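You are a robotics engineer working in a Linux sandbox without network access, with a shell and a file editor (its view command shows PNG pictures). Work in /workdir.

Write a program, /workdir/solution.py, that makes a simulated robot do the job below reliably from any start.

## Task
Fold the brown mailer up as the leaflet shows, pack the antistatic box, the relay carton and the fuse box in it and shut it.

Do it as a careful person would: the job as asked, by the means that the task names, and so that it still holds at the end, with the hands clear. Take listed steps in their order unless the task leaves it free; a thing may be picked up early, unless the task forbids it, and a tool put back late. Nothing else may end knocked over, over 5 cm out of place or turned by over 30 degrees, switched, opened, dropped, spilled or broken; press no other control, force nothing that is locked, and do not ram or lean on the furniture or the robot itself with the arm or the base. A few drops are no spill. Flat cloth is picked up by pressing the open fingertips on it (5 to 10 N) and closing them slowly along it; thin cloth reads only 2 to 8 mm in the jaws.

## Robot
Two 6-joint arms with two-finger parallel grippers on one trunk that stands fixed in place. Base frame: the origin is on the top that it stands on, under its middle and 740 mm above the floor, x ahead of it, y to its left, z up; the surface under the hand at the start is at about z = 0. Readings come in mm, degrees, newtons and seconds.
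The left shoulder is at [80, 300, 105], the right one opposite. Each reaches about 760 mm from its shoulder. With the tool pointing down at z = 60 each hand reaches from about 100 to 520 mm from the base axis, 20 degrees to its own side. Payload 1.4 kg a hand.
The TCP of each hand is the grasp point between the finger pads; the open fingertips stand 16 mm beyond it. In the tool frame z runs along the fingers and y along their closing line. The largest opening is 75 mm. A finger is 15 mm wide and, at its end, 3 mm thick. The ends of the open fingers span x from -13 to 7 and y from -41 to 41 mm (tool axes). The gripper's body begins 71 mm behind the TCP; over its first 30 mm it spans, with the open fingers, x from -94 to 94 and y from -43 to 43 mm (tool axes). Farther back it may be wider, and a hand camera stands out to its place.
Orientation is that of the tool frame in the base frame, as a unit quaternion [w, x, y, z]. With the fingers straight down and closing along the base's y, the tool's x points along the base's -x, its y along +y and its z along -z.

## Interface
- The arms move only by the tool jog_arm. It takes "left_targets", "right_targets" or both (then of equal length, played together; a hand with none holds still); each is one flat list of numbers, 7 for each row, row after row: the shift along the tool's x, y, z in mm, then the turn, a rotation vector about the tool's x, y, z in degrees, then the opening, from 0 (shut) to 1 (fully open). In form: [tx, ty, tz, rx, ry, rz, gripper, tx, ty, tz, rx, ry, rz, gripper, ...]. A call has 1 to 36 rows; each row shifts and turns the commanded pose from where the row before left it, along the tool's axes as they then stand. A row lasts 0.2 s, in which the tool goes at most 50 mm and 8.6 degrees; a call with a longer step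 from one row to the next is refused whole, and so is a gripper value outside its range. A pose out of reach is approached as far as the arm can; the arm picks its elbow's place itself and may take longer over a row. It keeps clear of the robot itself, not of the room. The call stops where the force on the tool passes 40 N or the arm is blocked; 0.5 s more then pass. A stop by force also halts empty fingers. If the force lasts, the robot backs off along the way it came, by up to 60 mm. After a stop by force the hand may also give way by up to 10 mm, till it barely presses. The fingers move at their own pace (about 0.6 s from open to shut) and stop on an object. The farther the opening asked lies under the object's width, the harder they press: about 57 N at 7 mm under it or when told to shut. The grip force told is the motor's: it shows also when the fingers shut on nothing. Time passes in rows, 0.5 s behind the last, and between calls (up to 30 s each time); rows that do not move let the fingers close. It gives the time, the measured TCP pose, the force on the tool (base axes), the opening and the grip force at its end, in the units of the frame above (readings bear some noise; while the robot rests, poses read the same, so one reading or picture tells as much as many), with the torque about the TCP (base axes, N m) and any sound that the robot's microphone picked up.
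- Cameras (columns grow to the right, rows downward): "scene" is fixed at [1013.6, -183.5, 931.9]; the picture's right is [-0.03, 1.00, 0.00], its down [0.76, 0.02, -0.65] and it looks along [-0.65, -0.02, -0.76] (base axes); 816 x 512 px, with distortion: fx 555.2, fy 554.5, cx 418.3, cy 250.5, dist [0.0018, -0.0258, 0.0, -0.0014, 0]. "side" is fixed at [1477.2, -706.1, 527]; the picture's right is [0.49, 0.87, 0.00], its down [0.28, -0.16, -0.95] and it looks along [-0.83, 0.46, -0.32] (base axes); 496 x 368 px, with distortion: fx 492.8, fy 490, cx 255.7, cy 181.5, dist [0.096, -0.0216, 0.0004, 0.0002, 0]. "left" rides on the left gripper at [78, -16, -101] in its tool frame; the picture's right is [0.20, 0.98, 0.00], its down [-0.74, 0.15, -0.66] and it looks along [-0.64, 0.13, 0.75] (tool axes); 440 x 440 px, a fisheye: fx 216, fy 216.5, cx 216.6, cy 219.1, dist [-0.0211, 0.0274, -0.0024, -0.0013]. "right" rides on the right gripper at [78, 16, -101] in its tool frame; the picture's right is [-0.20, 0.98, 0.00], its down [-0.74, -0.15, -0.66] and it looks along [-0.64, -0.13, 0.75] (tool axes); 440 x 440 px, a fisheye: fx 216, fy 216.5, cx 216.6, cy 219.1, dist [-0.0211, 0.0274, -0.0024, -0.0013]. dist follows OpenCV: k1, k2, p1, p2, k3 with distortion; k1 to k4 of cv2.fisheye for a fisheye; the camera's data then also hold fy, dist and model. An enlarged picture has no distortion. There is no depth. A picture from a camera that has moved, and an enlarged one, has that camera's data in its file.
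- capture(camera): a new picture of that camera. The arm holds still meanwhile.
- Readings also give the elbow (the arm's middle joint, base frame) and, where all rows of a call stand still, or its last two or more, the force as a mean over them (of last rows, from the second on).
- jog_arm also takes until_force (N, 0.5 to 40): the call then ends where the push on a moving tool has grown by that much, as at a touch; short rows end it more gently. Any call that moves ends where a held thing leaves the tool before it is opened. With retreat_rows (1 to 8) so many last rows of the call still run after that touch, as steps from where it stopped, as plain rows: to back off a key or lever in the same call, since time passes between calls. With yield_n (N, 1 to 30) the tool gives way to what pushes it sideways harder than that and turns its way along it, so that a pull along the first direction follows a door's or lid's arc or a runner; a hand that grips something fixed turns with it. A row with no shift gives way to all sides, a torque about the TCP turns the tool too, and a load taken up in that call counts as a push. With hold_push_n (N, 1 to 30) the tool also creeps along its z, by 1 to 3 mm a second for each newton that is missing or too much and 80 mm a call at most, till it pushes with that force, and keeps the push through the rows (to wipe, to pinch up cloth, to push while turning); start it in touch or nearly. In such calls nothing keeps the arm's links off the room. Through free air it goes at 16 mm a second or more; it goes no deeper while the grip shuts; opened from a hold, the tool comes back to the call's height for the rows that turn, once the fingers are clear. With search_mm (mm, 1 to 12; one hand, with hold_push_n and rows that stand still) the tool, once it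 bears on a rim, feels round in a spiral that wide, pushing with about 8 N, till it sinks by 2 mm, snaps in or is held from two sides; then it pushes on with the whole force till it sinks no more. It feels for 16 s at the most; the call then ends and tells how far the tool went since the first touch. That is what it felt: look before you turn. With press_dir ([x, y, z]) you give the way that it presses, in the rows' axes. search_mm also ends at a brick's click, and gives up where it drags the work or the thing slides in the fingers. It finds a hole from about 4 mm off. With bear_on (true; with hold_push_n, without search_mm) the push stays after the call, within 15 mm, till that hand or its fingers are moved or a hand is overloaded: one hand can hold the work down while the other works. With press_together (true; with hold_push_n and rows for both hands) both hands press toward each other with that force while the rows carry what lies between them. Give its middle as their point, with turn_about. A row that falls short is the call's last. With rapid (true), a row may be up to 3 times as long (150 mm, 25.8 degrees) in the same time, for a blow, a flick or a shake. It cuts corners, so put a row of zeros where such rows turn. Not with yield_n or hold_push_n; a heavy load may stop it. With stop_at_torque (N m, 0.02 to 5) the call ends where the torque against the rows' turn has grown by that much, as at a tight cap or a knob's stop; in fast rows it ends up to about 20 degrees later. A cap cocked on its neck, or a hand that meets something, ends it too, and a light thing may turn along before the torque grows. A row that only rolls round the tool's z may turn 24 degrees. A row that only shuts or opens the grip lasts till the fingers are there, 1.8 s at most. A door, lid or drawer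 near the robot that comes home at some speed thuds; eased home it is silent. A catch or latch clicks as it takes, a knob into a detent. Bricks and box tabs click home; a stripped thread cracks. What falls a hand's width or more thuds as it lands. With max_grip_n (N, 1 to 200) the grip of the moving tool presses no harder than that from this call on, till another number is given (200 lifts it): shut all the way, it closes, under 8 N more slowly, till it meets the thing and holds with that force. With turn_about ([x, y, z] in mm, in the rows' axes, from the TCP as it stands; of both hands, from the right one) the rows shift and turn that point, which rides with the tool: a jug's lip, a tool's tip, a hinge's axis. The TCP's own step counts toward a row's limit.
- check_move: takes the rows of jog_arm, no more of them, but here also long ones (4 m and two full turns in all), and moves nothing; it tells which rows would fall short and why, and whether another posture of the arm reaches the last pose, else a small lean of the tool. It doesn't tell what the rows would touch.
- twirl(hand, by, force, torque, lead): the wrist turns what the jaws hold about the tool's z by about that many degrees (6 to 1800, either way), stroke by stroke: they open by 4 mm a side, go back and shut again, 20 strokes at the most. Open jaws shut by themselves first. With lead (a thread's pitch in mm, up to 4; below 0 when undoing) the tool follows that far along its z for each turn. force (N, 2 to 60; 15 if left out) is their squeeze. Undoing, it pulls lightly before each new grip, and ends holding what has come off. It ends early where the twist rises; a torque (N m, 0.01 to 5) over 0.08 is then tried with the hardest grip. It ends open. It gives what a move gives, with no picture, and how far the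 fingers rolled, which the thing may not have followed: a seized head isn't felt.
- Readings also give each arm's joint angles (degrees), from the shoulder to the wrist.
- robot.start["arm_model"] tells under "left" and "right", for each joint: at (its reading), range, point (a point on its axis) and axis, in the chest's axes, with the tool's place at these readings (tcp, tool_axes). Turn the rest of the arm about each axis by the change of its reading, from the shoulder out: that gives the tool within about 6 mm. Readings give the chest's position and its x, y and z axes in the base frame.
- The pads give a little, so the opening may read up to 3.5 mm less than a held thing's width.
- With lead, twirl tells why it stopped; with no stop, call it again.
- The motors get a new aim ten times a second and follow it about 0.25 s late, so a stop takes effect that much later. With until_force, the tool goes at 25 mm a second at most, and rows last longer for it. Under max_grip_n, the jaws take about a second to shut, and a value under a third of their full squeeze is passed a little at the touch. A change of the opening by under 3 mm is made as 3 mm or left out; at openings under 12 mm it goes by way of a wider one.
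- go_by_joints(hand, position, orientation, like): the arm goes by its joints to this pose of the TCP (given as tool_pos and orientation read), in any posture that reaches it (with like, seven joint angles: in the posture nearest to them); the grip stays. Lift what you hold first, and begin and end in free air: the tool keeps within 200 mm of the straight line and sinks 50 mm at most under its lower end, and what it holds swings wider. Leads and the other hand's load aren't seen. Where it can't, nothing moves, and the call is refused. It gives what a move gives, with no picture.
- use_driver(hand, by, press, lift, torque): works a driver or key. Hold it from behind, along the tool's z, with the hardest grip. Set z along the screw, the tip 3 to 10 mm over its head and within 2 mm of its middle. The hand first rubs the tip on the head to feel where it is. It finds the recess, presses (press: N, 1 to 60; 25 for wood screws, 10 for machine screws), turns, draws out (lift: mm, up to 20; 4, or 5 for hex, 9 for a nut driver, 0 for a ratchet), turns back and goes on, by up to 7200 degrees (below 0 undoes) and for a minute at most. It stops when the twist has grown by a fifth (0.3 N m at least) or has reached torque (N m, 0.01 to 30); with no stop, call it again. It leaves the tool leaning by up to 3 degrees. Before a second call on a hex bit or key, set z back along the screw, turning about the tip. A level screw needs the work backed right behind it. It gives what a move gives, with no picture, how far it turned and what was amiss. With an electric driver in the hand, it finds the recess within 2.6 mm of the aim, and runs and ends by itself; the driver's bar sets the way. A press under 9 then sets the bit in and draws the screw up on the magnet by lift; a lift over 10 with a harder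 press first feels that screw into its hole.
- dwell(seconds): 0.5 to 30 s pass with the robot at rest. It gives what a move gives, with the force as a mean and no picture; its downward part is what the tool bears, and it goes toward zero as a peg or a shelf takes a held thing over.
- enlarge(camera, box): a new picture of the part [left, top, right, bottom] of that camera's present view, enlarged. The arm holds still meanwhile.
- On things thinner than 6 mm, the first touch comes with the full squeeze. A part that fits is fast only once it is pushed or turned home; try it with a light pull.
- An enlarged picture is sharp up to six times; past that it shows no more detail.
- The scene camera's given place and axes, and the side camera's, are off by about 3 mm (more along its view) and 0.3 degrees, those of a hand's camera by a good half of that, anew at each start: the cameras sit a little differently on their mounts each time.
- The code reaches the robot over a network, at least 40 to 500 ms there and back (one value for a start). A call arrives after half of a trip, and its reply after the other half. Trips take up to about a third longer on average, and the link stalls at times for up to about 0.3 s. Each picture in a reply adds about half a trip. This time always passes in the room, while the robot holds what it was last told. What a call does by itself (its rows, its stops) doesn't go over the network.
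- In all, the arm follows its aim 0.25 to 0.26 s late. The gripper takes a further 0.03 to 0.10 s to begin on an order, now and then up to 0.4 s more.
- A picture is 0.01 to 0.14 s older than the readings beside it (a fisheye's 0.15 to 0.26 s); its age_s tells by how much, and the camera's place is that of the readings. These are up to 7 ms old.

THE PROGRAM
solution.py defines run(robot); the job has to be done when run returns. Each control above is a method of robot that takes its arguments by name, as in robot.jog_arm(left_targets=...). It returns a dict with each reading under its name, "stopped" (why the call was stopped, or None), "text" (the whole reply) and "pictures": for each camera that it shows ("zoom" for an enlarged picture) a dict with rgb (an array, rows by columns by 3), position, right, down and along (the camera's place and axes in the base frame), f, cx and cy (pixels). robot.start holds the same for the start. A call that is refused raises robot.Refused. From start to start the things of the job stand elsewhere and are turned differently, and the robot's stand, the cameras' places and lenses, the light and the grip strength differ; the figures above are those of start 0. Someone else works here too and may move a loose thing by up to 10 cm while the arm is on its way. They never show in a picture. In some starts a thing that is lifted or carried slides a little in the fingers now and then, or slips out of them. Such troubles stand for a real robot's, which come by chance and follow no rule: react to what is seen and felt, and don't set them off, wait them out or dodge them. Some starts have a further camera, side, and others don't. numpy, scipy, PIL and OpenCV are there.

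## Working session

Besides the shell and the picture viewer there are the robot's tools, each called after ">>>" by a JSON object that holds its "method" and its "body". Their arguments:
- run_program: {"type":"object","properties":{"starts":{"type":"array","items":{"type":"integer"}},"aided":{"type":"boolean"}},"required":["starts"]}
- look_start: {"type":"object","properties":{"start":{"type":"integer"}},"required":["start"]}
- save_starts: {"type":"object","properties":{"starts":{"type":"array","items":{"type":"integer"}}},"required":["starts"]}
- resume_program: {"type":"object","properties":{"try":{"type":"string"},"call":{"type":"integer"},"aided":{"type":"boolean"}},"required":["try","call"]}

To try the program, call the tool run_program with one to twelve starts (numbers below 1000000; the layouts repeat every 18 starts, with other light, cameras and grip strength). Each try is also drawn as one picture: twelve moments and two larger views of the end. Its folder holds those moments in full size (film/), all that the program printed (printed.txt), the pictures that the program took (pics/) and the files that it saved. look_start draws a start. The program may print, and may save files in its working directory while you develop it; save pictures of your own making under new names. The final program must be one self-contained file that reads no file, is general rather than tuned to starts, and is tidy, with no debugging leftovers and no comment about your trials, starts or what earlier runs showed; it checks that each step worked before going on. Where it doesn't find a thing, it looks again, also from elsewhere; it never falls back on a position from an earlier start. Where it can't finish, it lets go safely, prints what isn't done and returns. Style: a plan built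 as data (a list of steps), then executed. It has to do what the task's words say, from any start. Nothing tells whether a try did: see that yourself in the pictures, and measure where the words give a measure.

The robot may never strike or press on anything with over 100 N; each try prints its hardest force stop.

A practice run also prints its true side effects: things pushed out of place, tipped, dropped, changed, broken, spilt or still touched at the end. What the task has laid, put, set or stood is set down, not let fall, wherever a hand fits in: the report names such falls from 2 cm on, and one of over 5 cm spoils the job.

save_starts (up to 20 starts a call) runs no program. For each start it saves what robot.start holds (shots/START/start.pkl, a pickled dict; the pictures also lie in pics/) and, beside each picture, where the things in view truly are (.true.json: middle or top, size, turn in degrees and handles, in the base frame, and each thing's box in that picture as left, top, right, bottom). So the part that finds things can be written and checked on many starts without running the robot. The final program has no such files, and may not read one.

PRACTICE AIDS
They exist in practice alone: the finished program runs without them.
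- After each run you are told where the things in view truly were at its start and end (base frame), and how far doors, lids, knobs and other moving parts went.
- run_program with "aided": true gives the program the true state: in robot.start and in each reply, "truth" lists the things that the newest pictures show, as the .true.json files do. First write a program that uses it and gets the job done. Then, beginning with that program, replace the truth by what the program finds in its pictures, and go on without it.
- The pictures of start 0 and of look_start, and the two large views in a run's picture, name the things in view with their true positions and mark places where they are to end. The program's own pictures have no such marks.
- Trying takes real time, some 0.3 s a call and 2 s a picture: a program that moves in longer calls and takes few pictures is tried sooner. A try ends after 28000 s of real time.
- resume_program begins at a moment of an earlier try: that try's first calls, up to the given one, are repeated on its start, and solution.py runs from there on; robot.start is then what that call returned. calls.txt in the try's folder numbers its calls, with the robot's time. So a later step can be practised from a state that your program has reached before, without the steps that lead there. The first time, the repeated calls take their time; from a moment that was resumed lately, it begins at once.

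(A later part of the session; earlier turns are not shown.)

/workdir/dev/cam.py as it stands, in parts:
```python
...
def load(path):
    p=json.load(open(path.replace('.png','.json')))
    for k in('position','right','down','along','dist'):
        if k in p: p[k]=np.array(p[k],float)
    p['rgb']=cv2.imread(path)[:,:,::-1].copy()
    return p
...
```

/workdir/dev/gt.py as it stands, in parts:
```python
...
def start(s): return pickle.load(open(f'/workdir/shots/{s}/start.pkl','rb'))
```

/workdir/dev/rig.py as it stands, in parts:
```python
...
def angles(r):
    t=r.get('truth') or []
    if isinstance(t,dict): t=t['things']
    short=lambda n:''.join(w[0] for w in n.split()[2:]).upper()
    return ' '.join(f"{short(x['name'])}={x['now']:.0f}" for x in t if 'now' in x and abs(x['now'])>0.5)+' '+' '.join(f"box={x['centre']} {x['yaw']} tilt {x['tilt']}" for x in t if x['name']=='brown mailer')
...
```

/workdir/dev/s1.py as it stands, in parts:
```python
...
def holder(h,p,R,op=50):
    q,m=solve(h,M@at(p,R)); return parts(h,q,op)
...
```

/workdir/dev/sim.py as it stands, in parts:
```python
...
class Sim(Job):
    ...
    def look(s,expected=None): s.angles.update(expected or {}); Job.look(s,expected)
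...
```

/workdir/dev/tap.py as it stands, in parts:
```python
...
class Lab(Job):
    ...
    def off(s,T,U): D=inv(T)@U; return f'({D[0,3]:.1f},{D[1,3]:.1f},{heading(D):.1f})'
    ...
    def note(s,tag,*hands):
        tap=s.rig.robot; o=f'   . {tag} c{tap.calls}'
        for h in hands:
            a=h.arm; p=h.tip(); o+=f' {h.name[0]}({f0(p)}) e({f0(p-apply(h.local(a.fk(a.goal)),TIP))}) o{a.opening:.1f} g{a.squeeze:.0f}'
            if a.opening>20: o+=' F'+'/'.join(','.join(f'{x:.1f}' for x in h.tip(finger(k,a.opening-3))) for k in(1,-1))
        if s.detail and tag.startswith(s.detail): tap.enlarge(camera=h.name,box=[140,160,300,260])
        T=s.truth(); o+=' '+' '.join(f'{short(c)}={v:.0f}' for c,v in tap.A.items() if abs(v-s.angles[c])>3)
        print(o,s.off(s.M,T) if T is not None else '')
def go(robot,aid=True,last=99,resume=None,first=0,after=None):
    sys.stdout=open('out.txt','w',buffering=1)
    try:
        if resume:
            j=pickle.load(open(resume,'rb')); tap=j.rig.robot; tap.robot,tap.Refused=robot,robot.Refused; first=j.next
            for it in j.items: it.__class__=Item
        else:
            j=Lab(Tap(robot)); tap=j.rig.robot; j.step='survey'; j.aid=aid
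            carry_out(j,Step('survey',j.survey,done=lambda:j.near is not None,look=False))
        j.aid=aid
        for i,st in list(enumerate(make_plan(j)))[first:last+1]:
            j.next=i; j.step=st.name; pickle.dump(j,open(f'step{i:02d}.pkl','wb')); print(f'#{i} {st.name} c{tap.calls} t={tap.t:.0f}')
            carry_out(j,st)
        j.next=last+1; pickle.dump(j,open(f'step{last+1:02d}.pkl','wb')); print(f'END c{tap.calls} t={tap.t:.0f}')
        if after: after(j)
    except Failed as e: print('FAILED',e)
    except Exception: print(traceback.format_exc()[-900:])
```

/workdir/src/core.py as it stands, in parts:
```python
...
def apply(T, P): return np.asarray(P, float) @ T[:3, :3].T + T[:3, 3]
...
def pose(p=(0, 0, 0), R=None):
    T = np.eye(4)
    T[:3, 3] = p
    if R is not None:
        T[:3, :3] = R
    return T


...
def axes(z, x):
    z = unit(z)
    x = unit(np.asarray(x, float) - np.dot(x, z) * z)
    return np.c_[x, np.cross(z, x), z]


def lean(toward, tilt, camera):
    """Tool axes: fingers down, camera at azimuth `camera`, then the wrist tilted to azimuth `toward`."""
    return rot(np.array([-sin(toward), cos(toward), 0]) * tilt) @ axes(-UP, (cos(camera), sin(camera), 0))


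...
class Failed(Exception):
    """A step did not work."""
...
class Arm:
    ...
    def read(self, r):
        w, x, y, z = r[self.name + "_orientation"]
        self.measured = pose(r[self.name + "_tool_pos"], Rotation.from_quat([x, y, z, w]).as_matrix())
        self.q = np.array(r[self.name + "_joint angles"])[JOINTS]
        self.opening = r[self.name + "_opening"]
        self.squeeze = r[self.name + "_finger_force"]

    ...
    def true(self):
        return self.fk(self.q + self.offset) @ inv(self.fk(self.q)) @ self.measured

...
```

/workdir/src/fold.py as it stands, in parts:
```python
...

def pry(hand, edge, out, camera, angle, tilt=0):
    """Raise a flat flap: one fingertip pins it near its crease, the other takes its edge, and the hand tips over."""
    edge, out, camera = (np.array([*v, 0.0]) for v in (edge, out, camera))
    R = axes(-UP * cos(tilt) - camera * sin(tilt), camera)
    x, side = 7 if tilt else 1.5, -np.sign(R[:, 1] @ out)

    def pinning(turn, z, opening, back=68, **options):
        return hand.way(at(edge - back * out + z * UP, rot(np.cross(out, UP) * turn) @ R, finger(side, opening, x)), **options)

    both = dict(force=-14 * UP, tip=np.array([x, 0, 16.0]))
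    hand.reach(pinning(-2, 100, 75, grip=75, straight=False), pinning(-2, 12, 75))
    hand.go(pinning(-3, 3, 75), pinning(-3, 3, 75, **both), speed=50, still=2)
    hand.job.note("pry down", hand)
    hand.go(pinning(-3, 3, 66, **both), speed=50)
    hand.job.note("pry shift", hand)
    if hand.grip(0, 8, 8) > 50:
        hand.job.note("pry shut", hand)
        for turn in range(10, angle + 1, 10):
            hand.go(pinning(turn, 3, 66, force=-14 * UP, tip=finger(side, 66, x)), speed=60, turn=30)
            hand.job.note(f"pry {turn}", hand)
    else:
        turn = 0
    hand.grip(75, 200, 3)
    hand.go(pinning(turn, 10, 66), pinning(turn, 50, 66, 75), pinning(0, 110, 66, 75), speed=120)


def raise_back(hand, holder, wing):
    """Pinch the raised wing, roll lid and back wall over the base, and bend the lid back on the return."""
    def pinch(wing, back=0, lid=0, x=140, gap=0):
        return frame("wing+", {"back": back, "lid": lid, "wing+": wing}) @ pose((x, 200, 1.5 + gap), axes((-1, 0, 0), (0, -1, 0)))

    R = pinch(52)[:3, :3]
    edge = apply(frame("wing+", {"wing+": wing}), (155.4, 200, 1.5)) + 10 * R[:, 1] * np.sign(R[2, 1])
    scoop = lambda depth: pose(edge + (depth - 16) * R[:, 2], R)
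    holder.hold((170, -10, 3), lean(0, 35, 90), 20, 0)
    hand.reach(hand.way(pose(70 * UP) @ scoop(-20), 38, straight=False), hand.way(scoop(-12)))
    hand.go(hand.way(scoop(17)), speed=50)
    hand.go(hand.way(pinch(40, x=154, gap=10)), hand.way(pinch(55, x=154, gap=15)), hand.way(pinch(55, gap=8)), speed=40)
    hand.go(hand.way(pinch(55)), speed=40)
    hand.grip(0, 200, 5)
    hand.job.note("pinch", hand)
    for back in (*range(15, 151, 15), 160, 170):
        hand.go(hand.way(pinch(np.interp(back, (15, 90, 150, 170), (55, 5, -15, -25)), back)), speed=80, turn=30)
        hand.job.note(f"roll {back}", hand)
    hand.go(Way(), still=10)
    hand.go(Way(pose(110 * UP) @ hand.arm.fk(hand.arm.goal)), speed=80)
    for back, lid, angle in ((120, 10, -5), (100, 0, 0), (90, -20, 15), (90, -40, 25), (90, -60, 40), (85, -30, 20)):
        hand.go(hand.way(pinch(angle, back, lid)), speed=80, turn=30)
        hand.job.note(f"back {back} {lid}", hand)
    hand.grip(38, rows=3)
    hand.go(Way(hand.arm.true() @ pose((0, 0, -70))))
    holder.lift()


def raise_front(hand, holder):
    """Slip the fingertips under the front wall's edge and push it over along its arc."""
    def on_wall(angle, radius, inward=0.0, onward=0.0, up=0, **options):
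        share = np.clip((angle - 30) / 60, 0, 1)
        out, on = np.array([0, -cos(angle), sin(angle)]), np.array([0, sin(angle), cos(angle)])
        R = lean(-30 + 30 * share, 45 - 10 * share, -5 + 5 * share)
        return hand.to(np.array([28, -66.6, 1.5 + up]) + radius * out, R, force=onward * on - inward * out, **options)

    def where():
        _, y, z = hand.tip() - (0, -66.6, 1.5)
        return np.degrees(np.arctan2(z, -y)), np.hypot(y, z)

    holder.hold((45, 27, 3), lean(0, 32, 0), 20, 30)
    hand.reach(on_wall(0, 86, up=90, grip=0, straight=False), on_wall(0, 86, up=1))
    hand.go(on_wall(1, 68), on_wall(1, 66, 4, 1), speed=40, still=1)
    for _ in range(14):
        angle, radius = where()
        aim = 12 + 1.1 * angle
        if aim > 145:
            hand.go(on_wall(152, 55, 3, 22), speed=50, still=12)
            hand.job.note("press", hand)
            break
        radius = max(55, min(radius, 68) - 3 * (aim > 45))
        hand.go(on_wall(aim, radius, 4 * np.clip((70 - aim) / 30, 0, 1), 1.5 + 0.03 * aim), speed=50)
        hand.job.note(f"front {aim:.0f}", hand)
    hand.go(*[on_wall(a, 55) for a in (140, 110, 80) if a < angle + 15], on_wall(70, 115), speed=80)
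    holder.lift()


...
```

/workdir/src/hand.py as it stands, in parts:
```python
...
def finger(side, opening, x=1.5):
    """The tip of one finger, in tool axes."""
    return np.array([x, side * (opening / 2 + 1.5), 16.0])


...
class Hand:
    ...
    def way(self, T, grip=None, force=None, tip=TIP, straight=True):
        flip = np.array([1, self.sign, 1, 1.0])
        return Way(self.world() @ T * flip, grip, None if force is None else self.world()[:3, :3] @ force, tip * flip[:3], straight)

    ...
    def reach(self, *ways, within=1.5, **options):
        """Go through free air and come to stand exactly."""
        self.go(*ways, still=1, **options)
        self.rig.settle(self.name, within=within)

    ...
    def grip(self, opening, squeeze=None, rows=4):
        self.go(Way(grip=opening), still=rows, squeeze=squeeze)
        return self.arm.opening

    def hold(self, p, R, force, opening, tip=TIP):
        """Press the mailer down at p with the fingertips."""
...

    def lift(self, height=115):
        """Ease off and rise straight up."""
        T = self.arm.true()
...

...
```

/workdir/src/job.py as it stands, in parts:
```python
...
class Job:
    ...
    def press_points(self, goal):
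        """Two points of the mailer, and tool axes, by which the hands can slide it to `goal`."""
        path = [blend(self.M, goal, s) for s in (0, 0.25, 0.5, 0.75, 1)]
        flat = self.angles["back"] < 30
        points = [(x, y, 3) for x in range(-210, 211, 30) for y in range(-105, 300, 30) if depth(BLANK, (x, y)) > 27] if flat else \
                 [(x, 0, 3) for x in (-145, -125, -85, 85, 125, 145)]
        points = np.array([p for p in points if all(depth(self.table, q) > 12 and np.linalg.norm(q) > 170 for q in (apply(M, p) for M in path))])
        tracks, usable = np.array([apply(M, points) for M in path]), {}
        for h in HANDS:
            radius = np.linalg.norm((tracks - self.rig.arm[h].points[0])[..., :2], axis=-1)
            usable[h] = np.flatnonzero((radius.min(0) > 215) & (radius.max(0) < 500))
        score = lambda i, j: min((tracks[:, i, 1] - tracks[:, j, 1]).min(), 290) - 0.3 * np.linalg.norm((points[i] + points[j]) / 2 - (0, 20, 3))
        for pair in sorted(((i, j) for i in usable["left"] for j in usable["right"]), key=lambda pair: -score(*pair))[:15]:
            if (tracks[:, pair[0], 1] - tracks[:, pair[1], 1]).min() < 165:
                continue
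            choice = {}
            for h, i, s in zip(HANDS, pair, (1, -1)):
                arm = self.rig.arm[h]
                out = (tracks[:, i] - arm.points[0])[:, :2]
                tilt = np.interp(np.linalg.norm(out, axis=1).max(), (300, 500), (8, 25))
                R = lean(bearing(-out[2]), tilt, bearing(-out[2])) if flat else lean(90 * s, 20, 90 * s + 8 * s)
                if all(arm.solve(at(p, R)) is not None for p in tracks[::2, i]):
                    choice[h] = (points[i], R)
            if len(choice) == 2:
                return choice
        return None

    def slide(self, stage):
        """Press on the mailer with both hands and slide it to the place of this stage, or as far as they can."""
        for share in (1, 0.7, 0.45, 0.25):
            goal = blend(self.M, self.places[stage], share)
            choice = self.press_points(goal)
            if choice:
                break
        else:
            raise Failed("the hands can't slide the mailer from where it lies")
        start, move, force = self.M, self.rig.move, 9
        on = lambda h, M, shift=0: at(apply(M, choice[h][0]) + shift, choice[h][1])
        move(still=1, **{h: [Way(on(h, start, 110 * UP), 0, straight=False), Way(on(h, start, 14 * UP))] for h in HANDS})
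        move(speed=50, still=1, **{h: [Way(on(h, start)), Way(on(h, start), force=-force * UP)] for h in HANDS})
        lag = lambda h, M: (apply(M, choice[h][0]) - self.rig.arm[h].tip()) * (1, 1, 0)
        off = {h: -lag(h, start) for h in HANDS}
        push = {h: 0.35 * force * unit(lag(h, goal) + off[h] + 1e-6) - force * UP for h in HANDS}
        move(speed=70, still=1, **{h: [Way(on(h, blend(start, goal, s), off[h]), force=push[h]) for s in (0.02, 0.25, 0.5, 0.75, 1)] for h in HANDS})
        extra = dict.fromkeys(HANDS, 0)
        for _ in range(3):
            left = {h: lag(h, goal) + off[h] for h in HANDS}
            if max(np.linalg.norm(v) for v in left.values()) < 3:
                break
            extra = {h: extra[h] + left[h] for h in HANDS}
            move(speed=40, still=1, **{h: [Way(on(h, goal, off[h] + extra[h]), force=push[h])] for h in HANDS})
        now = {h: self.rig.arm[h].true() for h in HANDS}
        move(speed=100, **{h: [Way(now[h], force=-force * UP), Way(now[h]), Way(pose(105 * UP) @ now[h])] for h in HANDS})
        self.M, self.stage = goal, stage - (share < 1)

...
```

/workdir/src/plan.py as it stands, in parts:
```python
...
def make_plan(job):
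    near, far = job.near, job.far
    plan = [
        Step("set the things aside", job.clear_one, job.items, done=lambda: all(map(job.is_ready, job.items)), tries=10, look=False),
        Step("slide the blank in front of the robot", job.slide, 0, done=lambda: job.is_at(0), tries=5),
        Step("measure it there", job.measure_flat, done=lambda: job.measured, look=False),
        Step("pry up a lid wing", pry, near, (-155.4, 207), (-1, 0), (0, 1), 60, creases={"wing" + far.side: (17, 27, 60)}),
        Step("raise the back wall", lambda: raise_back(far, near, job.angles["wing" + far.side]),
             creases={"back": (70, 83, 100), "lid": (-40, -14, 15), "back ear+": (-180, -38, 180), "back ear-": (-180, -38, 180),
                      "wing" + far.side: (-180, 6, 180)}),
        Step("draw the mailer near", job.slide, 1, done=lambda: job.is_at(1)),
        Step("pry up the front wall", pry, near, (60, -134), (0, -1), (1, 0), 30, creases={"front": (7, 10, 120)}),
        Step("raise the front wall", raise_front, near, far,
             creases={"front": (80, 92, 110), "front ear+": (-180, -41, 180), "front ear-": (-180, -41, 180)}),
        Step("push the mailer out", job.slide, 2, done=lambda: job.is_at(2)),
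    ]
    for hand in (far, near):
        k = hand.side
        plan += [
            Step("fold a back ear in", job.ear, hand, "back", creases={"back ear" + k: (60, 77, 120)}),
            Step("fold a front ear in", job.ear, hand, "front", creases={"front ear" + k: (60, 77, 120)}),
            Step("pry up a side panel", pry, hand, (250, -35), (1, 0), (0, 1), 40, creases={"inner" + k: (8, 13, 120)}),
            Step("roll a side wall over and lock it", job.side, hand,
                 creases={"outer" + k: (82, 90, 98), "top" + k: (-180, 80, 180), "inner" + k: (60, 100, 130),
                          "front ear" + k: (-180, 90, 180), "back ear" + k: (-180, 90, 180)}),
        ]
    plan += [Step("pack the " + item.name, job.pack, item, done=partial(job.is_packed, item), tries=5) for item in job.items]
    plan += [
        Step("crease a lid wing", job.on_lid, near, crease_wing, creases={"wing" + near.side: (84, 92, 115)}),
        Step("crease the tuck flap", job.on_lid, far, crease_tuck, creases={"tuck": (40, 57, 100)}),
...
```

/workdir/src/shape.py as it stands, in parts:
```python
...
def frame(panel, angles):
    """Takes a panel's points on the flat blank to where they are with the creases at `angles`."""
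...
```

```bash
cd /workdir; cat dev/o.sh; cat solution.py; ls runs | tail -8; grep -h '^#3\|^#4' runs/055_start*/out.txt; ls runs/055_start0; cat dev/sim.py
```

```text
# usage: o.sh [run] [start] [v]
cd /workdir; R=${1:-$(ls runs | tail -1 | cut -d_ -f1)}; for d in runs/${R}_start${2:-*}; do echo "== $d"; if [ -n "$3" ]; then cut -c1-200 $d/out.txt; else grep -v '^   \.' $d/out.txt | cut -c1-200; fi; done
import sys; sys.path.insert(0,'/workdir/dev')
from tap import *
Lab.detail='pry'
def test(j):
    hand=j.near; edge,out,camera=(np.array([*v,0.0]) for v in((-155.4,207),(-1,0),(0,1)))
    R=axes(-UP,camera); x,side=1.5,-np.sign(R[:,1]@out)
    def pinning(turn,z,opening,back=68,**o): return hand.way(at(edge-back*out+z*UP,rot(np.cross(out,UP)*turn)@R,finger(side,opening,x)),**o)
    both=dict(force=-14*UP,tip=np.array([x,0,16.0]))
    hand.reach(pinning(-2,100,75,grip=75,straight=False),pinning(-2,12,75))
    hand.go(pinning(-3,3,75),pinning(-3,3,75,**both),speed=50,still=2); j.note('pry down',hand)
    for g in(8,12,16):
        hand.grip(0,g,8); j.note(f'pry shut {g}',hand)
    o=hand.arm.opening
    hand.grip(0,10,3)
    for turn in(5,10,15,20,30,45,60):
        hand.go(pinning(turn,3,o,o,force=-14*UP,tip=finger(side,o,x)),speed=60,turn=30); j.note(f'pry {turn}',hand)
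def run(robot): go(robot,resume='/workdir/runs/055_start4/step03.pkl',last=2,after=test)
054_start15
054_start4
055_start0
055_start15
055_start2
055_start4
056_start4
057_start4
#3 pry up a lid wing c109 t=150
#4 raise the back wall c147 t=228
#3 pry up a lid wing c118 t=168
#4 raise the back wall c176 t=279
#3 pry up a lid wing c103 t=150
#4 raise the back wall c138 t=226
#3 pry up a lid wing c160 t=231
calls.txt
film
film.png
look01.pkl
look02.pkl
look03.pkl
look04.pkl
look05.pkl
look06.pkl
look07.pkl
look08.pkl
look09.pkl
look10.pkl
look11.pkl
look12.pkl
look13.pkl
look14.pkl
look15.pkl
out.txt
pics
printed.txt
solution.py
step00.pkl
step01.pkl
step02.pkl
step03.pkl
step04.pkl
step05.pkl
step06.pkl
"""offline: perfect arms and perfect sight; reports clearances with the detailed hull model"""
import sys,time,copy; sys.path[:0]=['/workdir/src']; sys.path.append('/workdir/dev')
from plan import *; import gt, model
np.set_printoptions(suppress=True,precision=1,linewidth=200)
OLD=lambda A:{k.replace('front ear','fear').replace('back ear','bear'):v for k,v in A.items()}
LOW=[]
class Fake:
    class Refused(Exception): pass
    def __init__(s,n): s.start=gt.start(n); s.t=0; s.width=2
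    def jog_arm(s,**kw):
        r=dict(stopped=None,text='')
        for h in HANDS:
            if h+'_targets' in kw:
                R=np.reshape(kw[h+'_targets'],(-1,7)); n=len(R)
                if np.linalg.norm(R[:,:3],axis=1).max()>50 or np.linalg.norm(R[:,3:6],axis=1).max()>8.6: print('  ROW TOO LONG',np.linalg.norm(R[:,:3],axis=1).max(),np.linalg.norm(R[:,3:6],axis=1).max())
            a=s.job.rig.arm[h]; q=a.goal-a.offset; T=a.fk(q); x,y,z,w=Rotation.from_matrix(T[:3,:3]).as_quat()
            r.update({h+'_tool_pos':list(T[:3,3]),h+'_orientation':[w,x,y,z],h+'_joint angles':list(np.insert(q,2,0)),h+'_opening':max(a.grip,s.width),h+'_finger_force':14})
        s.t+=0.2*n+0.6; return r
class Sim(Job):
    def __init__(s,n,report=True,jitter=0):
        f=Fake(n); f.job=s; Job.__init__(s,f); s.n=n; s.packing=False; s.report=report; s.trace={h:[] for h in HANDS}; s.count=0; s.tag=''; s.jit=jitter
        for h in HANDS:
            def row(q,bend,a=s.rig.arm[h],h=h): s.trace[h].append((q,a.grip)); return Arm.row(a,q,bend)
            s.rig.arm[h].row=row
        s.rig.move=s.move; s.eyes.capture=lambda c:s.v; s.eyes.enlarge=lambda *a:None; s.eyes.calibrate=lambda v,M:s.M
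        s.v=s.eyes.view('scene',f.start['pictures']['scene']); s.T=gt.truth(n)
    def spot(s,item,views,z=0,near=None):
        if item.T is None: x,y,z,a=s.T[item.name]; item.T=place(x+s.jit*np.random.randn(),y+s.jit*np.random.randn(),a)
        return True
    def pick(s,item,*a): s.rig.robot.width=item.size[1]; Job.pick(s,item,*a)
    def put(s,*a): Job.put(s,*a); s.rig.robot.width=2
    def measure(s,views,expected): s.angles.update(expected)
    def look(s,expected=None): s.angles.update(expected or {}); Job.look(s,expected)
    def note(s,tag,*a):
        s.tag=tag; w=tag.split(); k=a[0].side if a else ''
        if w[0]=='tuck': s.angles['tuck']=min(57,int(w[1]))
        if w[0]=='wing': s.angles['wing'+k]=min(90,int(w[1])+30)
        if w[0]=='front' and w[1]!='ear': s.angles['front']=min(90,int(w[1])+5)
        if w[1:2]==['ear']: s.angles[w[0]+' ear'+k]=min(77,int(w[2])+10)
        if w[0]=='back' and w[1]!='ear': s.angles.update(back=int(w[1]),lid=int(w[2]))
        if w[0]=='lid' and len(w)>1: s.angles['lid']=int(w[1])
        if w[0]=='raised': s.angles['outer'+k]=50
        if w[0]=='again': s.angles.update({'outer'+k:90,'top'+k:80,'inner'+k:100})
    def move(s,**kw):
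        for h in HANDS: s.trace[h].clear()
        Rig.move(s.rig,**kw); s.count+=1
        if not s.report or s.M is None: return
        A=s.rig.arm; n=max(map(len,s.trace.values())); I=sorted({*range(0,n,2),n-1}); P={h:{i:model.parts(h,*(s.trace[h][i] if s.trace[h] else (A[h].goal,A[h].grip))) for i in I} for h in HANDS}
        for h in HANDS:
            if h not in kw: continue
            LOW.extend((s.stage,*p,s.count) for i in I for nm,H,T in P[h][i] if nm not in('foot','upper') for p in model.tf(T,H.P) if p[2]<27 and s.stage>=0 and not s.packing)
            free=any(not w.straight for w in kw[h]); o=[]; other=P['left' if h=='right' else 'right']; shape=OLD(s.angles)
            for name,fn,lim in(('card',lambda i:model.card(P[h][i],s.M,shape,skip=('tipP','tipM')),8 if free else 0),('floor',lambda i:model.floor(P[h][i]),10),('own',lambda i:model.own(P[h][i]),25),('other',lambda i:model.gap(P[h][i],other[i]+model.MAST),22)):
                v,i=min((fn(i),i) for i in I)
                if v[0]<lim: o.append(f'{name}{v}@{i+1}/{n}')
            w=kw[h][-1]
            if w.T is not None:
                F=A[h].fk(A[h].goal); e=np.linalg.norm(rotvec((inv(w.T)@F)[:3,:3])); d=np.linalg.norm(apply(F,w.tip)-apply(w.T,w.tip))
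                if e>5 or d>1.5: o.append(f'off {e:.0f}deg {d:.0f}mm q={A[h].goal.round()}')
            if o: print(f'  [{s.count} {s.tag}]',h[0],'FREE' if free else '',' '.join(o).replace("'",''))
import job as JOB
FB=JOB.find_blank
def play(n,first=0,last=99,report=True,jitter=0):
    JOB.find_blank=FB; j=Sim(n,report and first==0,jitter); j.survey(); P=make_plan(j); JOB.find_blank=lambda v:(None,0)
    for i,st in enumerate(P[:last+1]):
        j.report=report and i>=first; j.rig.robot.width=66 if st.act is pry else 2; j.tag=''; j.packing=st.name.startswith('pack')
        if j.report: print(i,st.name,f't={j.rig.robot.t:.0f}')
        carry_out(j,st)
    return j
if __name__=='__main__': play(*map(int,sys.argv[1:]))
```

```bash
cd /workdir; python - <<'E'
import re
p='dev/tap.py'; s=open(p).read()
s=s.replace("j=pickle.load(open(resume,'rb')); tap=j.rig.robot;","j=min((pickle.load(open(f,'rb')) for f in glob.glob(resume)),key=lambda j:abs(j.rig.robot.t-robot.start.get('t',0))); tap=j.rig.robot; print('resumed',tap.t,robot.start.get('t'));")
open(p,'w').write(s)
p='src/fold.py'; s=open(p).read()
a=s.index('def pry('); b=s.index('def raise_back(')
s=s[:a]+'''def pry(hand, edge, out, width, camera, angle, tilt=0):
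    """Raise a flat flap: one fingertip pins it at its crease, the other takes its edge, and the hand tips over."""
    edge, out, camera = (np.array([*v, 0.0]) for v in (edge, out, camera))
    R = axes(-UP * cos(tilt) - camera * sin(tilt), camera)
    x, side = 7 if tilt else 1.5, -np.sign(R[:, 1] @ out)

    def pinning(p, turn, opening, **options):
        return hand.way(at(p, rot(np.cross(out, UP) * turn) @ R, finger(side, opening, x)), **options)

    pin = edge - (min(width, 64) + 4) * out + 3 * UP
    hand.reach(pinning(pin + 100 * UP, -2, 75, grip=75, straight=False), pinning(pin + 9 * UP, -2, 75))
    hand.go(pinning(pin, -3, 75), pinning(pin, -3, 75, force=-20 * UP, tip=finger(side, 20, x)), speed=50, still=2)
    hand.job.note("pry down", hand)
    met = hand.grip(0, 8, 8)
    hand.job.note("pry met", hand)
    opening = hand.grip(max(min(met - 3, width - 6.5), 30), 200, 3)
    hand.job.note("pry shut", hand)
    tip = finger(side, opening, x)
    pin = hand.tip(tip) * (1, 1, 0) + 3 * UP
    for turn in (10, angle // 2, angle):
        hand.go(pinning(pin, turn, opening, force=-14 * UP, tip=tip), speed=60, turn=30)
        hand.job.note(f"pry {turn}", hand)
    hand.grip(75, rows=3)
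    hand.go(pinning(pin + 7 * UP, angle, opening), pinning(pin + 47 * UP - 7 * out, angle, opening),
            pinning(pin + 107 * UP - 7 * out, 0, opening), speed=120)


'''+s[b:]
open(p,'w').write(s)
p='src/plan.py'; s=open(p).read()
s=s.replace("(-155.4, 207), (-1, 0), (0, 1), 60","(-155.4, 207), (-1, 0), 58.4, (0, 1), 60").replace("(60, -134), (0, -1), (1, 0), 30","(60, -134), (0, -1), 67.4, (1, 0), 30").replace("(250, -35), (1, 0), (0, 1), 40","(250, -35), (1, 0), 67, (0, 1), 40")
open(p,'w').write(s)
E
cat > solution.py <<'E'
import sys; sys.path.insert(0,'/workdir/dev')
from tap import *
def test(j):
    pry(j.near,(-155.4,207),(-1,0),58.4,(0,1),60)
    for h in (j.near,j.far):
        j.look({'wing+':0,'wing-':0,'inner+':0,'inner-':0})
        pry(h,(250,35),(1,0),67,(0,1),40)
    j.look({'wing+':0,'wing-':0,'inner+':0,'inner-':0})
def run(robot): go(robot,resume='/workdir/runs/055_start*/step03.pkl',last=2,after=test)
E
python dev/sim.py 4 3 3
```

```text
3 pry up a lid wing t=110
  [59 pry 60] r FREE off 16deg 1mm q=[-13.  31.  62.  86.  46. -14.]
```

>>> {"method": "resume_program", "body": {"try": "055_start4", "call": 160, "aided": true}}

```text
start 4: the program ran to its end; ended at 324 s after 49 calls; force stops 0; side effects: none; picture: runs/058_start4/film.png
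truly, at the start (base frame, mm): brown mailer middle [147.0, 81.0, 2.0], turned 132.0 degrees; antistatic box middle [575.0, -264.0, 9.0], turned 94.0 degrees; brown mailer inside top [144.0, 79.0, 3.0], turned 132.0 degrees; relay carton middle [347.0, -322.0, 9.0], turned 53.0 degrees; fuse box middle [495.0, -134.0, 9.0], turned -19.0 degrees; brown mailer front wall middle [222.0, 148.0, 2.0], turned to 0.0 degrees (shut 90.0, open 0.0); brown mailer left inner wall middle [291.0, -81.0, 2.0], turned to 0.0 degrees (shut 90.0, open 0.0); brown mailer left front ear middle [311.0, 46.0, 2.0], turned to -0.0 degrees (shut 90.0, open 0.0); brown mailer right front ear middle [131.0, 248.0, 2.0], turned to -0.0 degrees (shut 90.0, open 0.0); brown mailer left wall top middle [266.0, -53.0, 2.0], turned to 0.0 degrees (shut 90.0, open 0.0); brown mailer left outer wall middle [241.0, -25.0, 2.0], turned to 0.0 degrees (shut 90.0, open 0.0); brown mailer left back ear middle [162.0, -85.0, 2.0], turned to 0.0 degrees (shut 90.0, open 0.0); brown mailer left lid wing middle [78.0, -143.0, 2.0], turned to 0.0 degrees (shut 90.0, open 0.0); brown mailer right outer wall middle [52.0, 188.0, 2.0], turned to 0.0 degrees (shut 90.0, open 0.0); brown mailer right wall top middle [27.0, 216.0, 2.0], turned to 0.0 degrees (shut 90.0, open 0.0); brown mailer right inner wall middle [3.0, 244.0, 2.0], turned to 0.0 degrees (shut 90.0, open 0.0)
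truly, at the end (base frame, mm): brown mailer middle [377.0, -60.0, 2.0], turned 98.0 degrees; antistatic box middle [227.0, -582.0, 9.0], turned 150.0 degrees; brown mailer inside top [373.0, -61.0, 3.0], turned 98.0 degrees; relay carton middle [139.0, -619.0, 9.0], turned -30.0 degrees; fuse box middle [139.0, -537.0, 9.0], turned -30.0 degrees; brown mailer right inner wall middle [347.0, 154.0, 6.0], turned to 8.3 degrees (shut 90.0, open 0.0); brown mailer left inner wall middle [407.0, -275.0, 2.0], turned to 0.5 degrees (shut 90.0, open 0.0); brown mailer right wall top middle [352.0, 118.0, 2.0], turned to -1.2 degrees (shut 90.0, open 0.0); brown mailer left wall top middle [402.0, -238.0, 2.0], turned to -0.6 degrees (shut 90.0, open 0.0); brown mailer right outer wall middle [357.0, 81.0, 2.0], turned to 0.1 degrees (shut 90.0, open 0.0); brown mailer left outer wall middle [397.0, -201.0, 2.0], turned to 0.1 degrees (shut 90.0, open 0.0); brown mailer right front ear middle [457.0, 87.0, 2.0], turned to 0.1 degrees (shut 90.0, open 0.0); brown mailer left front ear middle [494.0, -180.0, 2.0], turned to 0.3 degrees (shut 90.0, open 0.0); brown mailer right back ear middle [260.0, 60.0, 2.0], turned to 0.1 degrees (shut 90.0, open 0.0); brown mailer left back ear middle [297.0, -208.0, 2.0], turned to 0.3 degrees (shut 90.0, open 0.0); brown mailer front wall middle [476.0, -47.0, 2.0], turned to 0.1 degrees (shut 90.0, open 0.0)
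truly, parts that move: brown mailer front wall turns from 90 (shut) to 0 (open) degrees: 0 at the start, 0 to 0.1 on the way, 0.1 at the end; brown mailer left inner wall turns from 90 (shut) to 0 (open) degrees: 0 at the start, 0 to 0.7 on the way, 0.5 at the end; brown mailer left front ear turns from 90 (shut) to 0 (open) degrees: -0 at the start, -0 to 0.4 on the way, 0.3 at the end; brown mailer right front ear turns from 90 (shut) to 0 (open) degrees: -0 at the start, -0 to 0.1 on the way, 0.1 at the end; brown mailer left wall top turns from 90 (shut) to 0 (open) degrees: 0 at the start, -0.6 to 0.2 on the way, -0.6 at the end; brown mailer left outer wall turns from 90 (shut) to 0 (open) degrees: 0 at the start, -0.1 to 0.1 on the way, 0.1 at the end; brown mailer left back ear turns from 90 (shut) to 0 (open) degrees: 0 at the start, 0 to 0.3 on the way, 0.3 at the end; brown mailer left lid wing turns from 90 (shut) to 0 (open) degrees: 0 at the start, 0 to 0.2 on the way, 0.2 at the end
```

```bash
cd /workdir; sh dev/o.sh "" "" v
```

```text
== runs/058_start4
resumed 230.7 233.4
END c160 t=231
   . pry down c165 r(-132,207,3) e(-0,-0,2) o74.5 g0 F-94.8,206.6,5.0/-169.2,207.2,1.6  (0.0,0.0,0.0)
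   . pry met c166 r(-138,206,2) e(-6,-1,1) o51.0 g11 F-112.1,206.3,2.9/-163.1,206.2,1.2  (2.1,0.6,-1.0)
   . pry shut c167 r(-138,206,2) e(-6,-1,1) o50.8 g10 F-112.2,206.3,2.9/-163.0,206.2,1.2  (2.1,0.6,-1.0)
   . pry 10 c168 r(-136,205,10) e(1,-1,2) o50.8 g10 F-111.3,205.6,5.5/-161.3,205.4,14.0 W+=11 (2.1,0.6,-1.0)
   . pry 30 c169 r(-131,205,20) e(3,-1,4) o50.8 g10 F-108.7,205.1,7.5/-152.9,205.1,32.6 W+=31 (2.1,0.6,-1.0)
   . pry 60 c170 r(-118,208,29) e(6,2,3) o50.8 g10 F-105.6,208.5,7.3/-130.9,208.2,51.3 W+=62 (1.3,1.8,-1.0)
 look12 t=266 M=(379,-62,98) moved(1.3,1.8,-2.0) I+=0 W+=29 I-=0 W-=0
   . pry down c182 r(223,32,-2) e(2,-3,-3) o74.2 g0 F260.1,32.5,-3.0/186.0,32.3,-0.3  (0.0,0.0,0.0)
   . pry met c183 r(224,32,-2) e(3,-3,-3) o65.3 g8 F256.9,32.4,-2.9/191.7,32.1,-0.5  (-5.0,0.7,0.0)
   . pry shut c184 r(224,35,0) e(3,-0,-0) o60.2 g0 F253.7,34.9,-0.8/193.5,34.7,1.8  (0.1,1.0,0.0)
   . pry 10 c185 r(222,34,6) e(-1,-0,-3) o59.9 g0 F251.8,34.5,11.0/192.8,34.2,0.5  (0.1,1.0,0.0)
   . pry 20 c186 r(220,34,11) e(-2,-0,-3) o59.7 g0 F248.2,34.5,20.9/192.0,34.1,0.8  (0.1,1.0,0.0)
   . pry 40 c187 r(213,35,19) e(-3,0,-4) o59.4 g0 F236.3,35.1,38.1/190.3,34.8,0.5  (0.1,1.0,0.0)
 look13 t=296 M=(378,-62,98) moved(0.1,1.0,0.0) I+=0 W+=29 I-=1 W-=0
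   . pry down c197 l(223,33,-2) e(2,-2,-3) o74.2 g0 F260.2,33.2,-3.3/186.1,32.9,-0.8  (0.0,0.0,0.0)
   . pry met c198 l(223,33,-2) e(2,-2,-3) o68.0 g7 F257.0,33.2,-3.3/189.0,33.0,-0.9  (3.0,-0.4,0.0)
   . pry shut c199 l(224,34,-2) e(3,-1,-3) o62.1 g10 F254.7,33.8,-3.3/192.6,33.9,-1.0  (2.0,-0.3,0.0)
   . pry 10 c200 l(222,34,6) e(-1,0,-3) o62.1 g10 F253.0,33.9,11.1/191.8,33.8,0.9 I+=11 (2.0,-0.3,0.0)
   . pry 20 c201 l(220,34,12) e(-2,-0,-2) o62.1 g10 F249.3,33.8,22.2/190.6,33.9,1.8 t+=3 I+=18 (2.0,-0.3,0.0)
   . pry 40 c202 l(215,34,21) e(-3,0,-1) o62.1 g10 F240.6,34.1,38.0/189.1,34.0,3.4 t+=3 I+=33 (2.0,-0.3,0.0)
 look14 t=323 M=(378,-60,98) moved(2.0,-0.3,0.0) I+=8 W+=28 I-=0 W-=0
```

```bash
cd /workdir; sed -n '181,186p;197,200p' runs/058_start4/calls.txt | cut -c1-330; cat runs/058_start4/printed.txt | head
```

```text
181 273.4 s jog_arm
182 275.7 s jog_arm
183 282.9 s jog_arm
184 285.4 s jog_arm
185 286.4 s jog_arm
186 287.5 s jog_arm
197 302.9 s jog_arm
198 310.2 s jog_arm
199 312.3 s jog_arm
200 313.5 s jog_arm
```

```bash
cd /workdir; python - <<'E'
p='src/fold.py'; s=open(p).read()
a=s.index('    pin = edge - (min(width'); b=s.index('    tip = finger(side, opening, x)\n')
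s=s[:a]+'''    pin, wide = edge - (width - 1.5) * out + 3 * UP, min(75, width + 9)
    hand.reach(pinning(pin + 100 * UP, -2, wide, grip=wide, straight=False), pinning(pin + 9 * UP, -2, wide))
    hand.go(pinning(pin, -3, wide), pinning(pin, -3, wide, force=-22 * UP, tip=finger(side, 14, x)), speed=50, still=2)
    hand.job.note("pry down", hand)
    opening = hand.grip(width - 16, 10, 5)
    hand.job.note("pry shut", hand)
'''+s[b:]
s=s.replace('''    hand.grip(75, rows=3)
    hand.go(pinning(pin + 7''','''    hand.grip(75, 200, 3)
    hand.go(pinning(pin + 7''').replace("for turn in (10, angle // 2, angle):","for turn in (10, angle):")
open(p,'w').write(s)
E
sed -i "s/glob.glob(resume)),key=lambda j:abs(j.rig.robot.t-robot.start.get('t',0)))/glob.glob(resume)),key=lambda j:abs(j.rig.robot.t-robot.start.get('t',0))+sum(np.abs(j.rig.robot.start['arm_model'][h]['at']-np.array(robot.start['arm_model'][h]['at'])).sum() for h in HANDS)*0+abs(j.rig.robot.calls-int(os.environ.get('X',0)))*0)/" dev/tap.py; grep -n "t=150" runs/055_start*/out.txt | head; python - <<'E'
import pickle,sys
sys.path.insert(0,'/workdir/dev')
from tap import *
for n in (0,2,4,15):
    j=pickle.load(open(f'/workdir/runs/055_start{n}/step03.pkl','rb')); print(n,j.rig.robot.t,j.rig.robot.calls,open(f'/workdir/runs/055_start{n}/calls.txt').read().split('\n')[j.rig.robot.calls-1:j.rig.robot.calls+1], list(j.rig.robot.start.keys()) if n==0 else '')
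E
```

```text
runs/055_start0/out.txt:16:#3 pry up a lid wing c109 t=150
runs/055_start2/out.txt:14:#3 pry up a lid wing c103 t=150
0 149.8 109 ['109 151.8 s enlarge', '110 164.5 s jog_arm'] ['stopped', 'text', 't', 'left_tool_pos', 'left_orientation', 'left_wrist_force', 'left_torque', 'left_opening', 'left_finger_force', 'left_joint angles', 'left_elbow', 'right_tool_pos', 'right_orientation', 'right_wrist_force', 'right_torque', 'right_opening', 'right_finger_force', 'right_joint angles', 'right_elbow', 'chest position', 'chest axes', 'truth', 'pictures', 'arm_model']
2 150.4 103 ['103 153.2 s enlarge', '104 166.2 s jog_arm'] 
4 230.7 160 ['160 233.4 s enlarge', '161 246.0 s jog_arm'] 
15 167.7 118 ['118 170.2 s enlarge', '119 183.5 s jog_arm'] 
```

```bash
cd /workdir; python - <<'E'
p='dev/tap.py'; s=open(p).read()
a=s.index("j=min((pickle.load"); b=s.index("tap.robot,tap.Refused=robot,robot.Refused")
s=s[:a]+"j=find_state(resume,robot.start['t']); tap=j.rig.robot; "+s[b:]
s=s.replace("def go(robot,","""def find_state(pattern,t):
    \"\"\"the saved state, among runs matching the pattern, whose last call ended at time t\"\"\"
    for d in sorted(glob.glob(f'/workdir/runs/{pattern}_start*'),reverse=True):
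        if not os.path.exists(d+'/calls.txt') or not os.path.exists(d+'/out.txt'): continue
        T={l.split()[0]:l.split()[1] for l in open(d+'/calls.txt') if len(l.split())>2}
        for l in open(d+'/out.txt'):
            if l.startswith(('#','END')):
                c=l.split()[-2][1:]
                if c in T and abs(float(T[c])-t)<0.06:
                    f=f"{d}/step{int(l.split()[0][1:]):02d}.pkl" if l[0]=='#' else sorted(glob.glob(d+'/step*.pkl'))[-1]
                    print('resumed',f[14:]); return pickle.load(open(f,'rb'))
def go(robot,""")
open(p,'w').write(s)
p='src/fold.py'; s=open(p).read()
a=s.index('def raise_back('); b=s.index('def raise_front(')
s=s[:a]+'''def raise_back(hand, holder, angles):
    """Pinch the raised wing, roll lid and back wall over the base, and bend the lid back on the return."""
    def pinch(wing, back=0, lid=0, x=140, gap=0):
        return frame("wing+", {"back": back, "lid": lid, "wing+": wing}) @ pose((x, 200, 1.5 + gap), axes((-1, 0, 0), (0, -1, 0)))

    first, wing = angles["back"], angles["wing" + hand.side]
    holder.hold((170, -10, 3), lean(0, 35, 90), 20, 0)
    if first < 20:
        R = pinch(52)[:3, :3]
        edge = apply(frame("wing+", {"wing+": wing}), (155.4, 200, 1.5)) + 10 * R[:, 1] * np.sign(R[2, 1])
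        scoop = lambda depth: pose(edge + (depth - 16) * R[:, 2], R)
        hand.reach(hand.way(pose(70 * UP) @ scoop(-20), 38, straight=False), hand.way(scoop(-12)))
        hand.go(hand.way(scoop(17)), speed=50)
        hand.go(hand.way(pinch(40, x=154, gap=10)), hand.way(pinch(55, x=154, gap=15)), hand.way(pinch(55, gap=8)), hand.way(pinch(55)), speed=40)
    else:
        hand.reach(hand.way(pinch(wing, first, angles["lid"], 215), 55, straight=False), hand.way(pinch(wing, first, angles["lid"])))
    if hand.grip(0, 200, 5) < 1:
        raise Failed("the wing is not in the fingers")
    hand.job.note("pinch", hand)
    rolled = lambda back, **options: hand.way(pinch(np.interp(back, (15, 90, 150, 170), (55, 5, -15, -25)), back), **options)
    for backs in ((15, 30, 45), (60, 75, 90), (105, 120, 135), (150, 160, 170)):
        if backs[-1] > first:
            hand.go(*[rolled(back) for back in backs if back > first], speed=80, turn=30)
            hand.job.note(f"roll {backs[-1]}", hand)
    hand.go(rolled(170, force=-17 * UP), speed=60, still=18)
    hand.job.note("press", hand)
    hand.go(rolled(165), Way(pose(110 * UP) @ rolled(170).T), speed=80)
    for back, lid, angle in ((120, 10, -5), (100, 0, 0), (90, -20, 15), (90, -40, 25), (90, -60, 40), (85, -30, 20)):
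        hand.go(hand.way(pinch(angle, back, lid)), speed=80, turn=30)
        hand.job.note(f"back {back} {lid}", hand)
    hand.grip(38, rows=3)
    hand.go(Way(hand.arm.true() @ pose((0, 0, -70))))
    holder.lift()


'''+s[b:]
open(p,'w').write(s)
p='src/plan.py'; s=open(p).read()
s=s.replace('lambda: raise_back(far, near, job.angles["wing" + far.side]),','raise_back, far, near, job.angles,')
open(p,'w').write(s)
E
cat > solution.py <<'E'
import sys; sys.path.insert(0,'/workdir/dev')
from tap import *
def run(robot): go(robot,resume='055',last=12)
E
python dev/sim.py 4 3 4; grep -A22 '^#4' runs/055_start0/out.txt | cut -c1-170; grep -A8 '^#5' runs/055_start0/out.txt | cut -c1-170
```

```text
3 pry up a lid wing t=110
  [57 pry 60] r FREE off 16deg 1mm q=[-13.  31.  62.  86.  46. -14.]
4 raise the back wall t=130
  [74 back 90 -40] l  card(-8, finger/wing+)@5/5
  [80 back 85 -30] r FREE off 16deg 1mm q=[-13.  31.  62.  86.  46. -14.]
#4 raise the back wall c147 t=228
   . pinch c157 l(110,197,27) e(-3,-1,4) o2.0 g57 W+=54 (0.0,0.0,0.0)
   . roll 15 c158 l(112,184,57) e(-1,-4,-0) o2.0 g57 B=6 W+=53 L=7 (0.6,-3.1,-1.0)
   . roll 30 c159 l(117,168,81) e(1,-3,-3) o2.0 g57 B=16 W+=43 L=13 (0.4,-5.1,-1.0)
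   . roll 45 c160 l(121,148,102) e(1,-1,-4) o2.0 g58 B=30 W+=33 L=14 (1.3,-6.2,-2.0)
   . roll 60 c161 l(123,124,116) e(2,2,-5) o2.0 g57 B=46 L=15 (1.3,-6.2,-2.0)
   . roll 75 c162 l(124,98,126) e(1,4,-4) o2.0 g57 B=62 W+=15 L=14 (0.4,-5.1,-1.0)
   . roll 90 c163 l(126,69,131) e(2,5,-3) o2.0 g57 B=62 W+=6 L=13 (0.4,-5.1,-1.0)
   . roll 105 c164 l(125,38,130) e(1,6,1) o2.0 g57 B=62 W+=1 L=11 (0.4,-5.1,-1.0)
   . roll 120 c165 l(125,7,121) e(1,4,4) o2.0 g57 B=62 W+=-4 L=9 (0.4,-5.1,-1.0)
   . roll 135 c166 l(124,-21,103) e(1,3,5) o2.0 g57 B=62 W+=-9 L=9 (0.4,-5.1,-1.0)
   . roll 150 c167 l(124,-41,82) e(1,3,9) o2.0 g57 B=62 W+=-13 L=9 (0.4,-5.1,-1.0)
   . roll 160 c168 l(122,-50,72) e(0,4,17) o2.0 g57 BE-=-6 BE+=-6 B=62 W+=-17 L=9 (0.3,-6.1,-2.0)
   . roll 170 c169 l(121,-56,60) e(-0,5,24) o2.0 g57 BE-=-10 BE+=-10 B=62 W+=-20 L=9 (0.1,-7.1,-2.0)
   . back 120 10 c172 l(126,-4,113) e(2,2,2) o2.0 g58 B=62 W+=-4 L=9 (3.7,-2.5,0.0)
   . back 100 0 c173 l(126,48,132) e(2,4,0) o2.0 g57 B=62 W+=1 L=9 (3.7,-2.5,0.0)
   . back 90 -20 c174 l(126,94,128) e(3,12,-4) o2.0 g57 B=70 W+=17 L=5 (3.7,-2.5,0.0)
   . back 90 -40 c175 l(125,115,123) e(4,16,-3) o2.0 g57 B=64 W+=26 L=-8 (3.6,-3.5,-1.0)
   . back 90 -60 c176 l(122,136,112) e(4,22,-4) o2.0 g57 B=52 W+=40 L=-15 (3.4,-5.5,-1.0)
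   . back 85 -30 c177 l(126,111,125) e(4,10,-2) o2.0 g57 B=63 L=-4 (3.2,-6.4,-1.0)
 look10 t=293 M=(393,-71,96) moved(3.2,-6.4,-1.0) B=64 L=-2 BE+=-1 W+=10 BE-=-1
  NOTE c193 stopped in row 3 (left hand): the force on the tool passed its limit at 40 N (the readings are from after the stop); the commanded pose is now the measured on
raise the back wall: the arm stopped: stopped in row 3 (left hand): the force on the tool passed its limit at 40 N (the readings are from after the stop); the commanded p
#5 draw the mailer near c226 t=356
 look13 t=378 M=(325,-39,80) moved(-7.5,-35.3,-10.1)
 look14 t=395 M=(299,-33,87) moved(-1.4,-9.3,-3.1)
 look15 t=412 M=(294,-32,89) moved(-0.4,-4.3,-1.1)
END c259 t=412
```

```bash
cd /workdir; python - <<'E'
p='src/job.py'; s=open(p).read()
s=s.replace('''        extra = dict.fromkeys(HANDS, 0)
        for _ in range(3):
            left = {h: lag(h, goal) + off[h] for h in HANDS}
''','''        extra = dict.fromkeys(HANDS, 0)
        for _ in range(3):
            left = {h: lag(h, goal) + off[h] for h in HANDS}
            self.note(f"slide {choice['left'][0]} {choice['right'][0]} {left['left']} {left['right']} z {[self.rig.arm[h].tip()[2].round() for h in HANDS]}")
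''').replace("[(x, 0, 3) for x in (-145, -125, -85, 85, 125, 145)]","[(s * x, 0, 3) for x in (85, 125, 145, 210) for s in (1, -1)]")
open(p,'w').write(s)
E
cat > solution.py <<'E'
import sys; sys.path.insert(0,'/workdir/dev')
from tap import *
def run(robot): go(robot)
E
python dev/sim.py 1 5 8 | head -20
```

```text
5 draw the mailer near t=170
  [77 ] l  card(-16, motor/wing+)@15/15
  [78 slide [210   0   3] [-210    0    3] [ 0. -0.  0.] [ 0. -0.  0.] z [np.float64(3.0), np.float64(3.0)]] l  card(-20, motor/wing+)@5/10
6 pry up the front wall t=186
7 raise the front wall t=205
  [88 ] r FREE card(6, rail/lid)@17/17
  [96 front 57] l  other(17, rail/wrist)@3/3
  [97 front 75] l  other(13, rail/wrist)@4/4
  [98 front 94] l  other(12, finger/rail)@3/3
  [99 front 116] l  other(8, finger/rail)@3/3
  [100 front 139] l  other(4, finger/finger)@11/11
  [101 press] l  other(5, finger/finger)@1/18
8 push the mailer out t=243
  [107 ] l  card(-9, finger/fear+)@10/10
  [107 ] r  card(-9, finger/fear-)@9/10
  [108 slide [145   0   3] [-145    0    3] [ 0. -0.  0.] [0. 0. 0.] z [np.float64(3.0), np.float64(3.0)]] l  card(-9, finger/fear+)@1/10
  [108 slide [145   0   3] [-145    0    3] [ 0. -0.  0.] [0. 0. 0.] z [np.float64(3.0), np.float64(3.0)]] r  card(-9, finger/fear-)@1/10
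```

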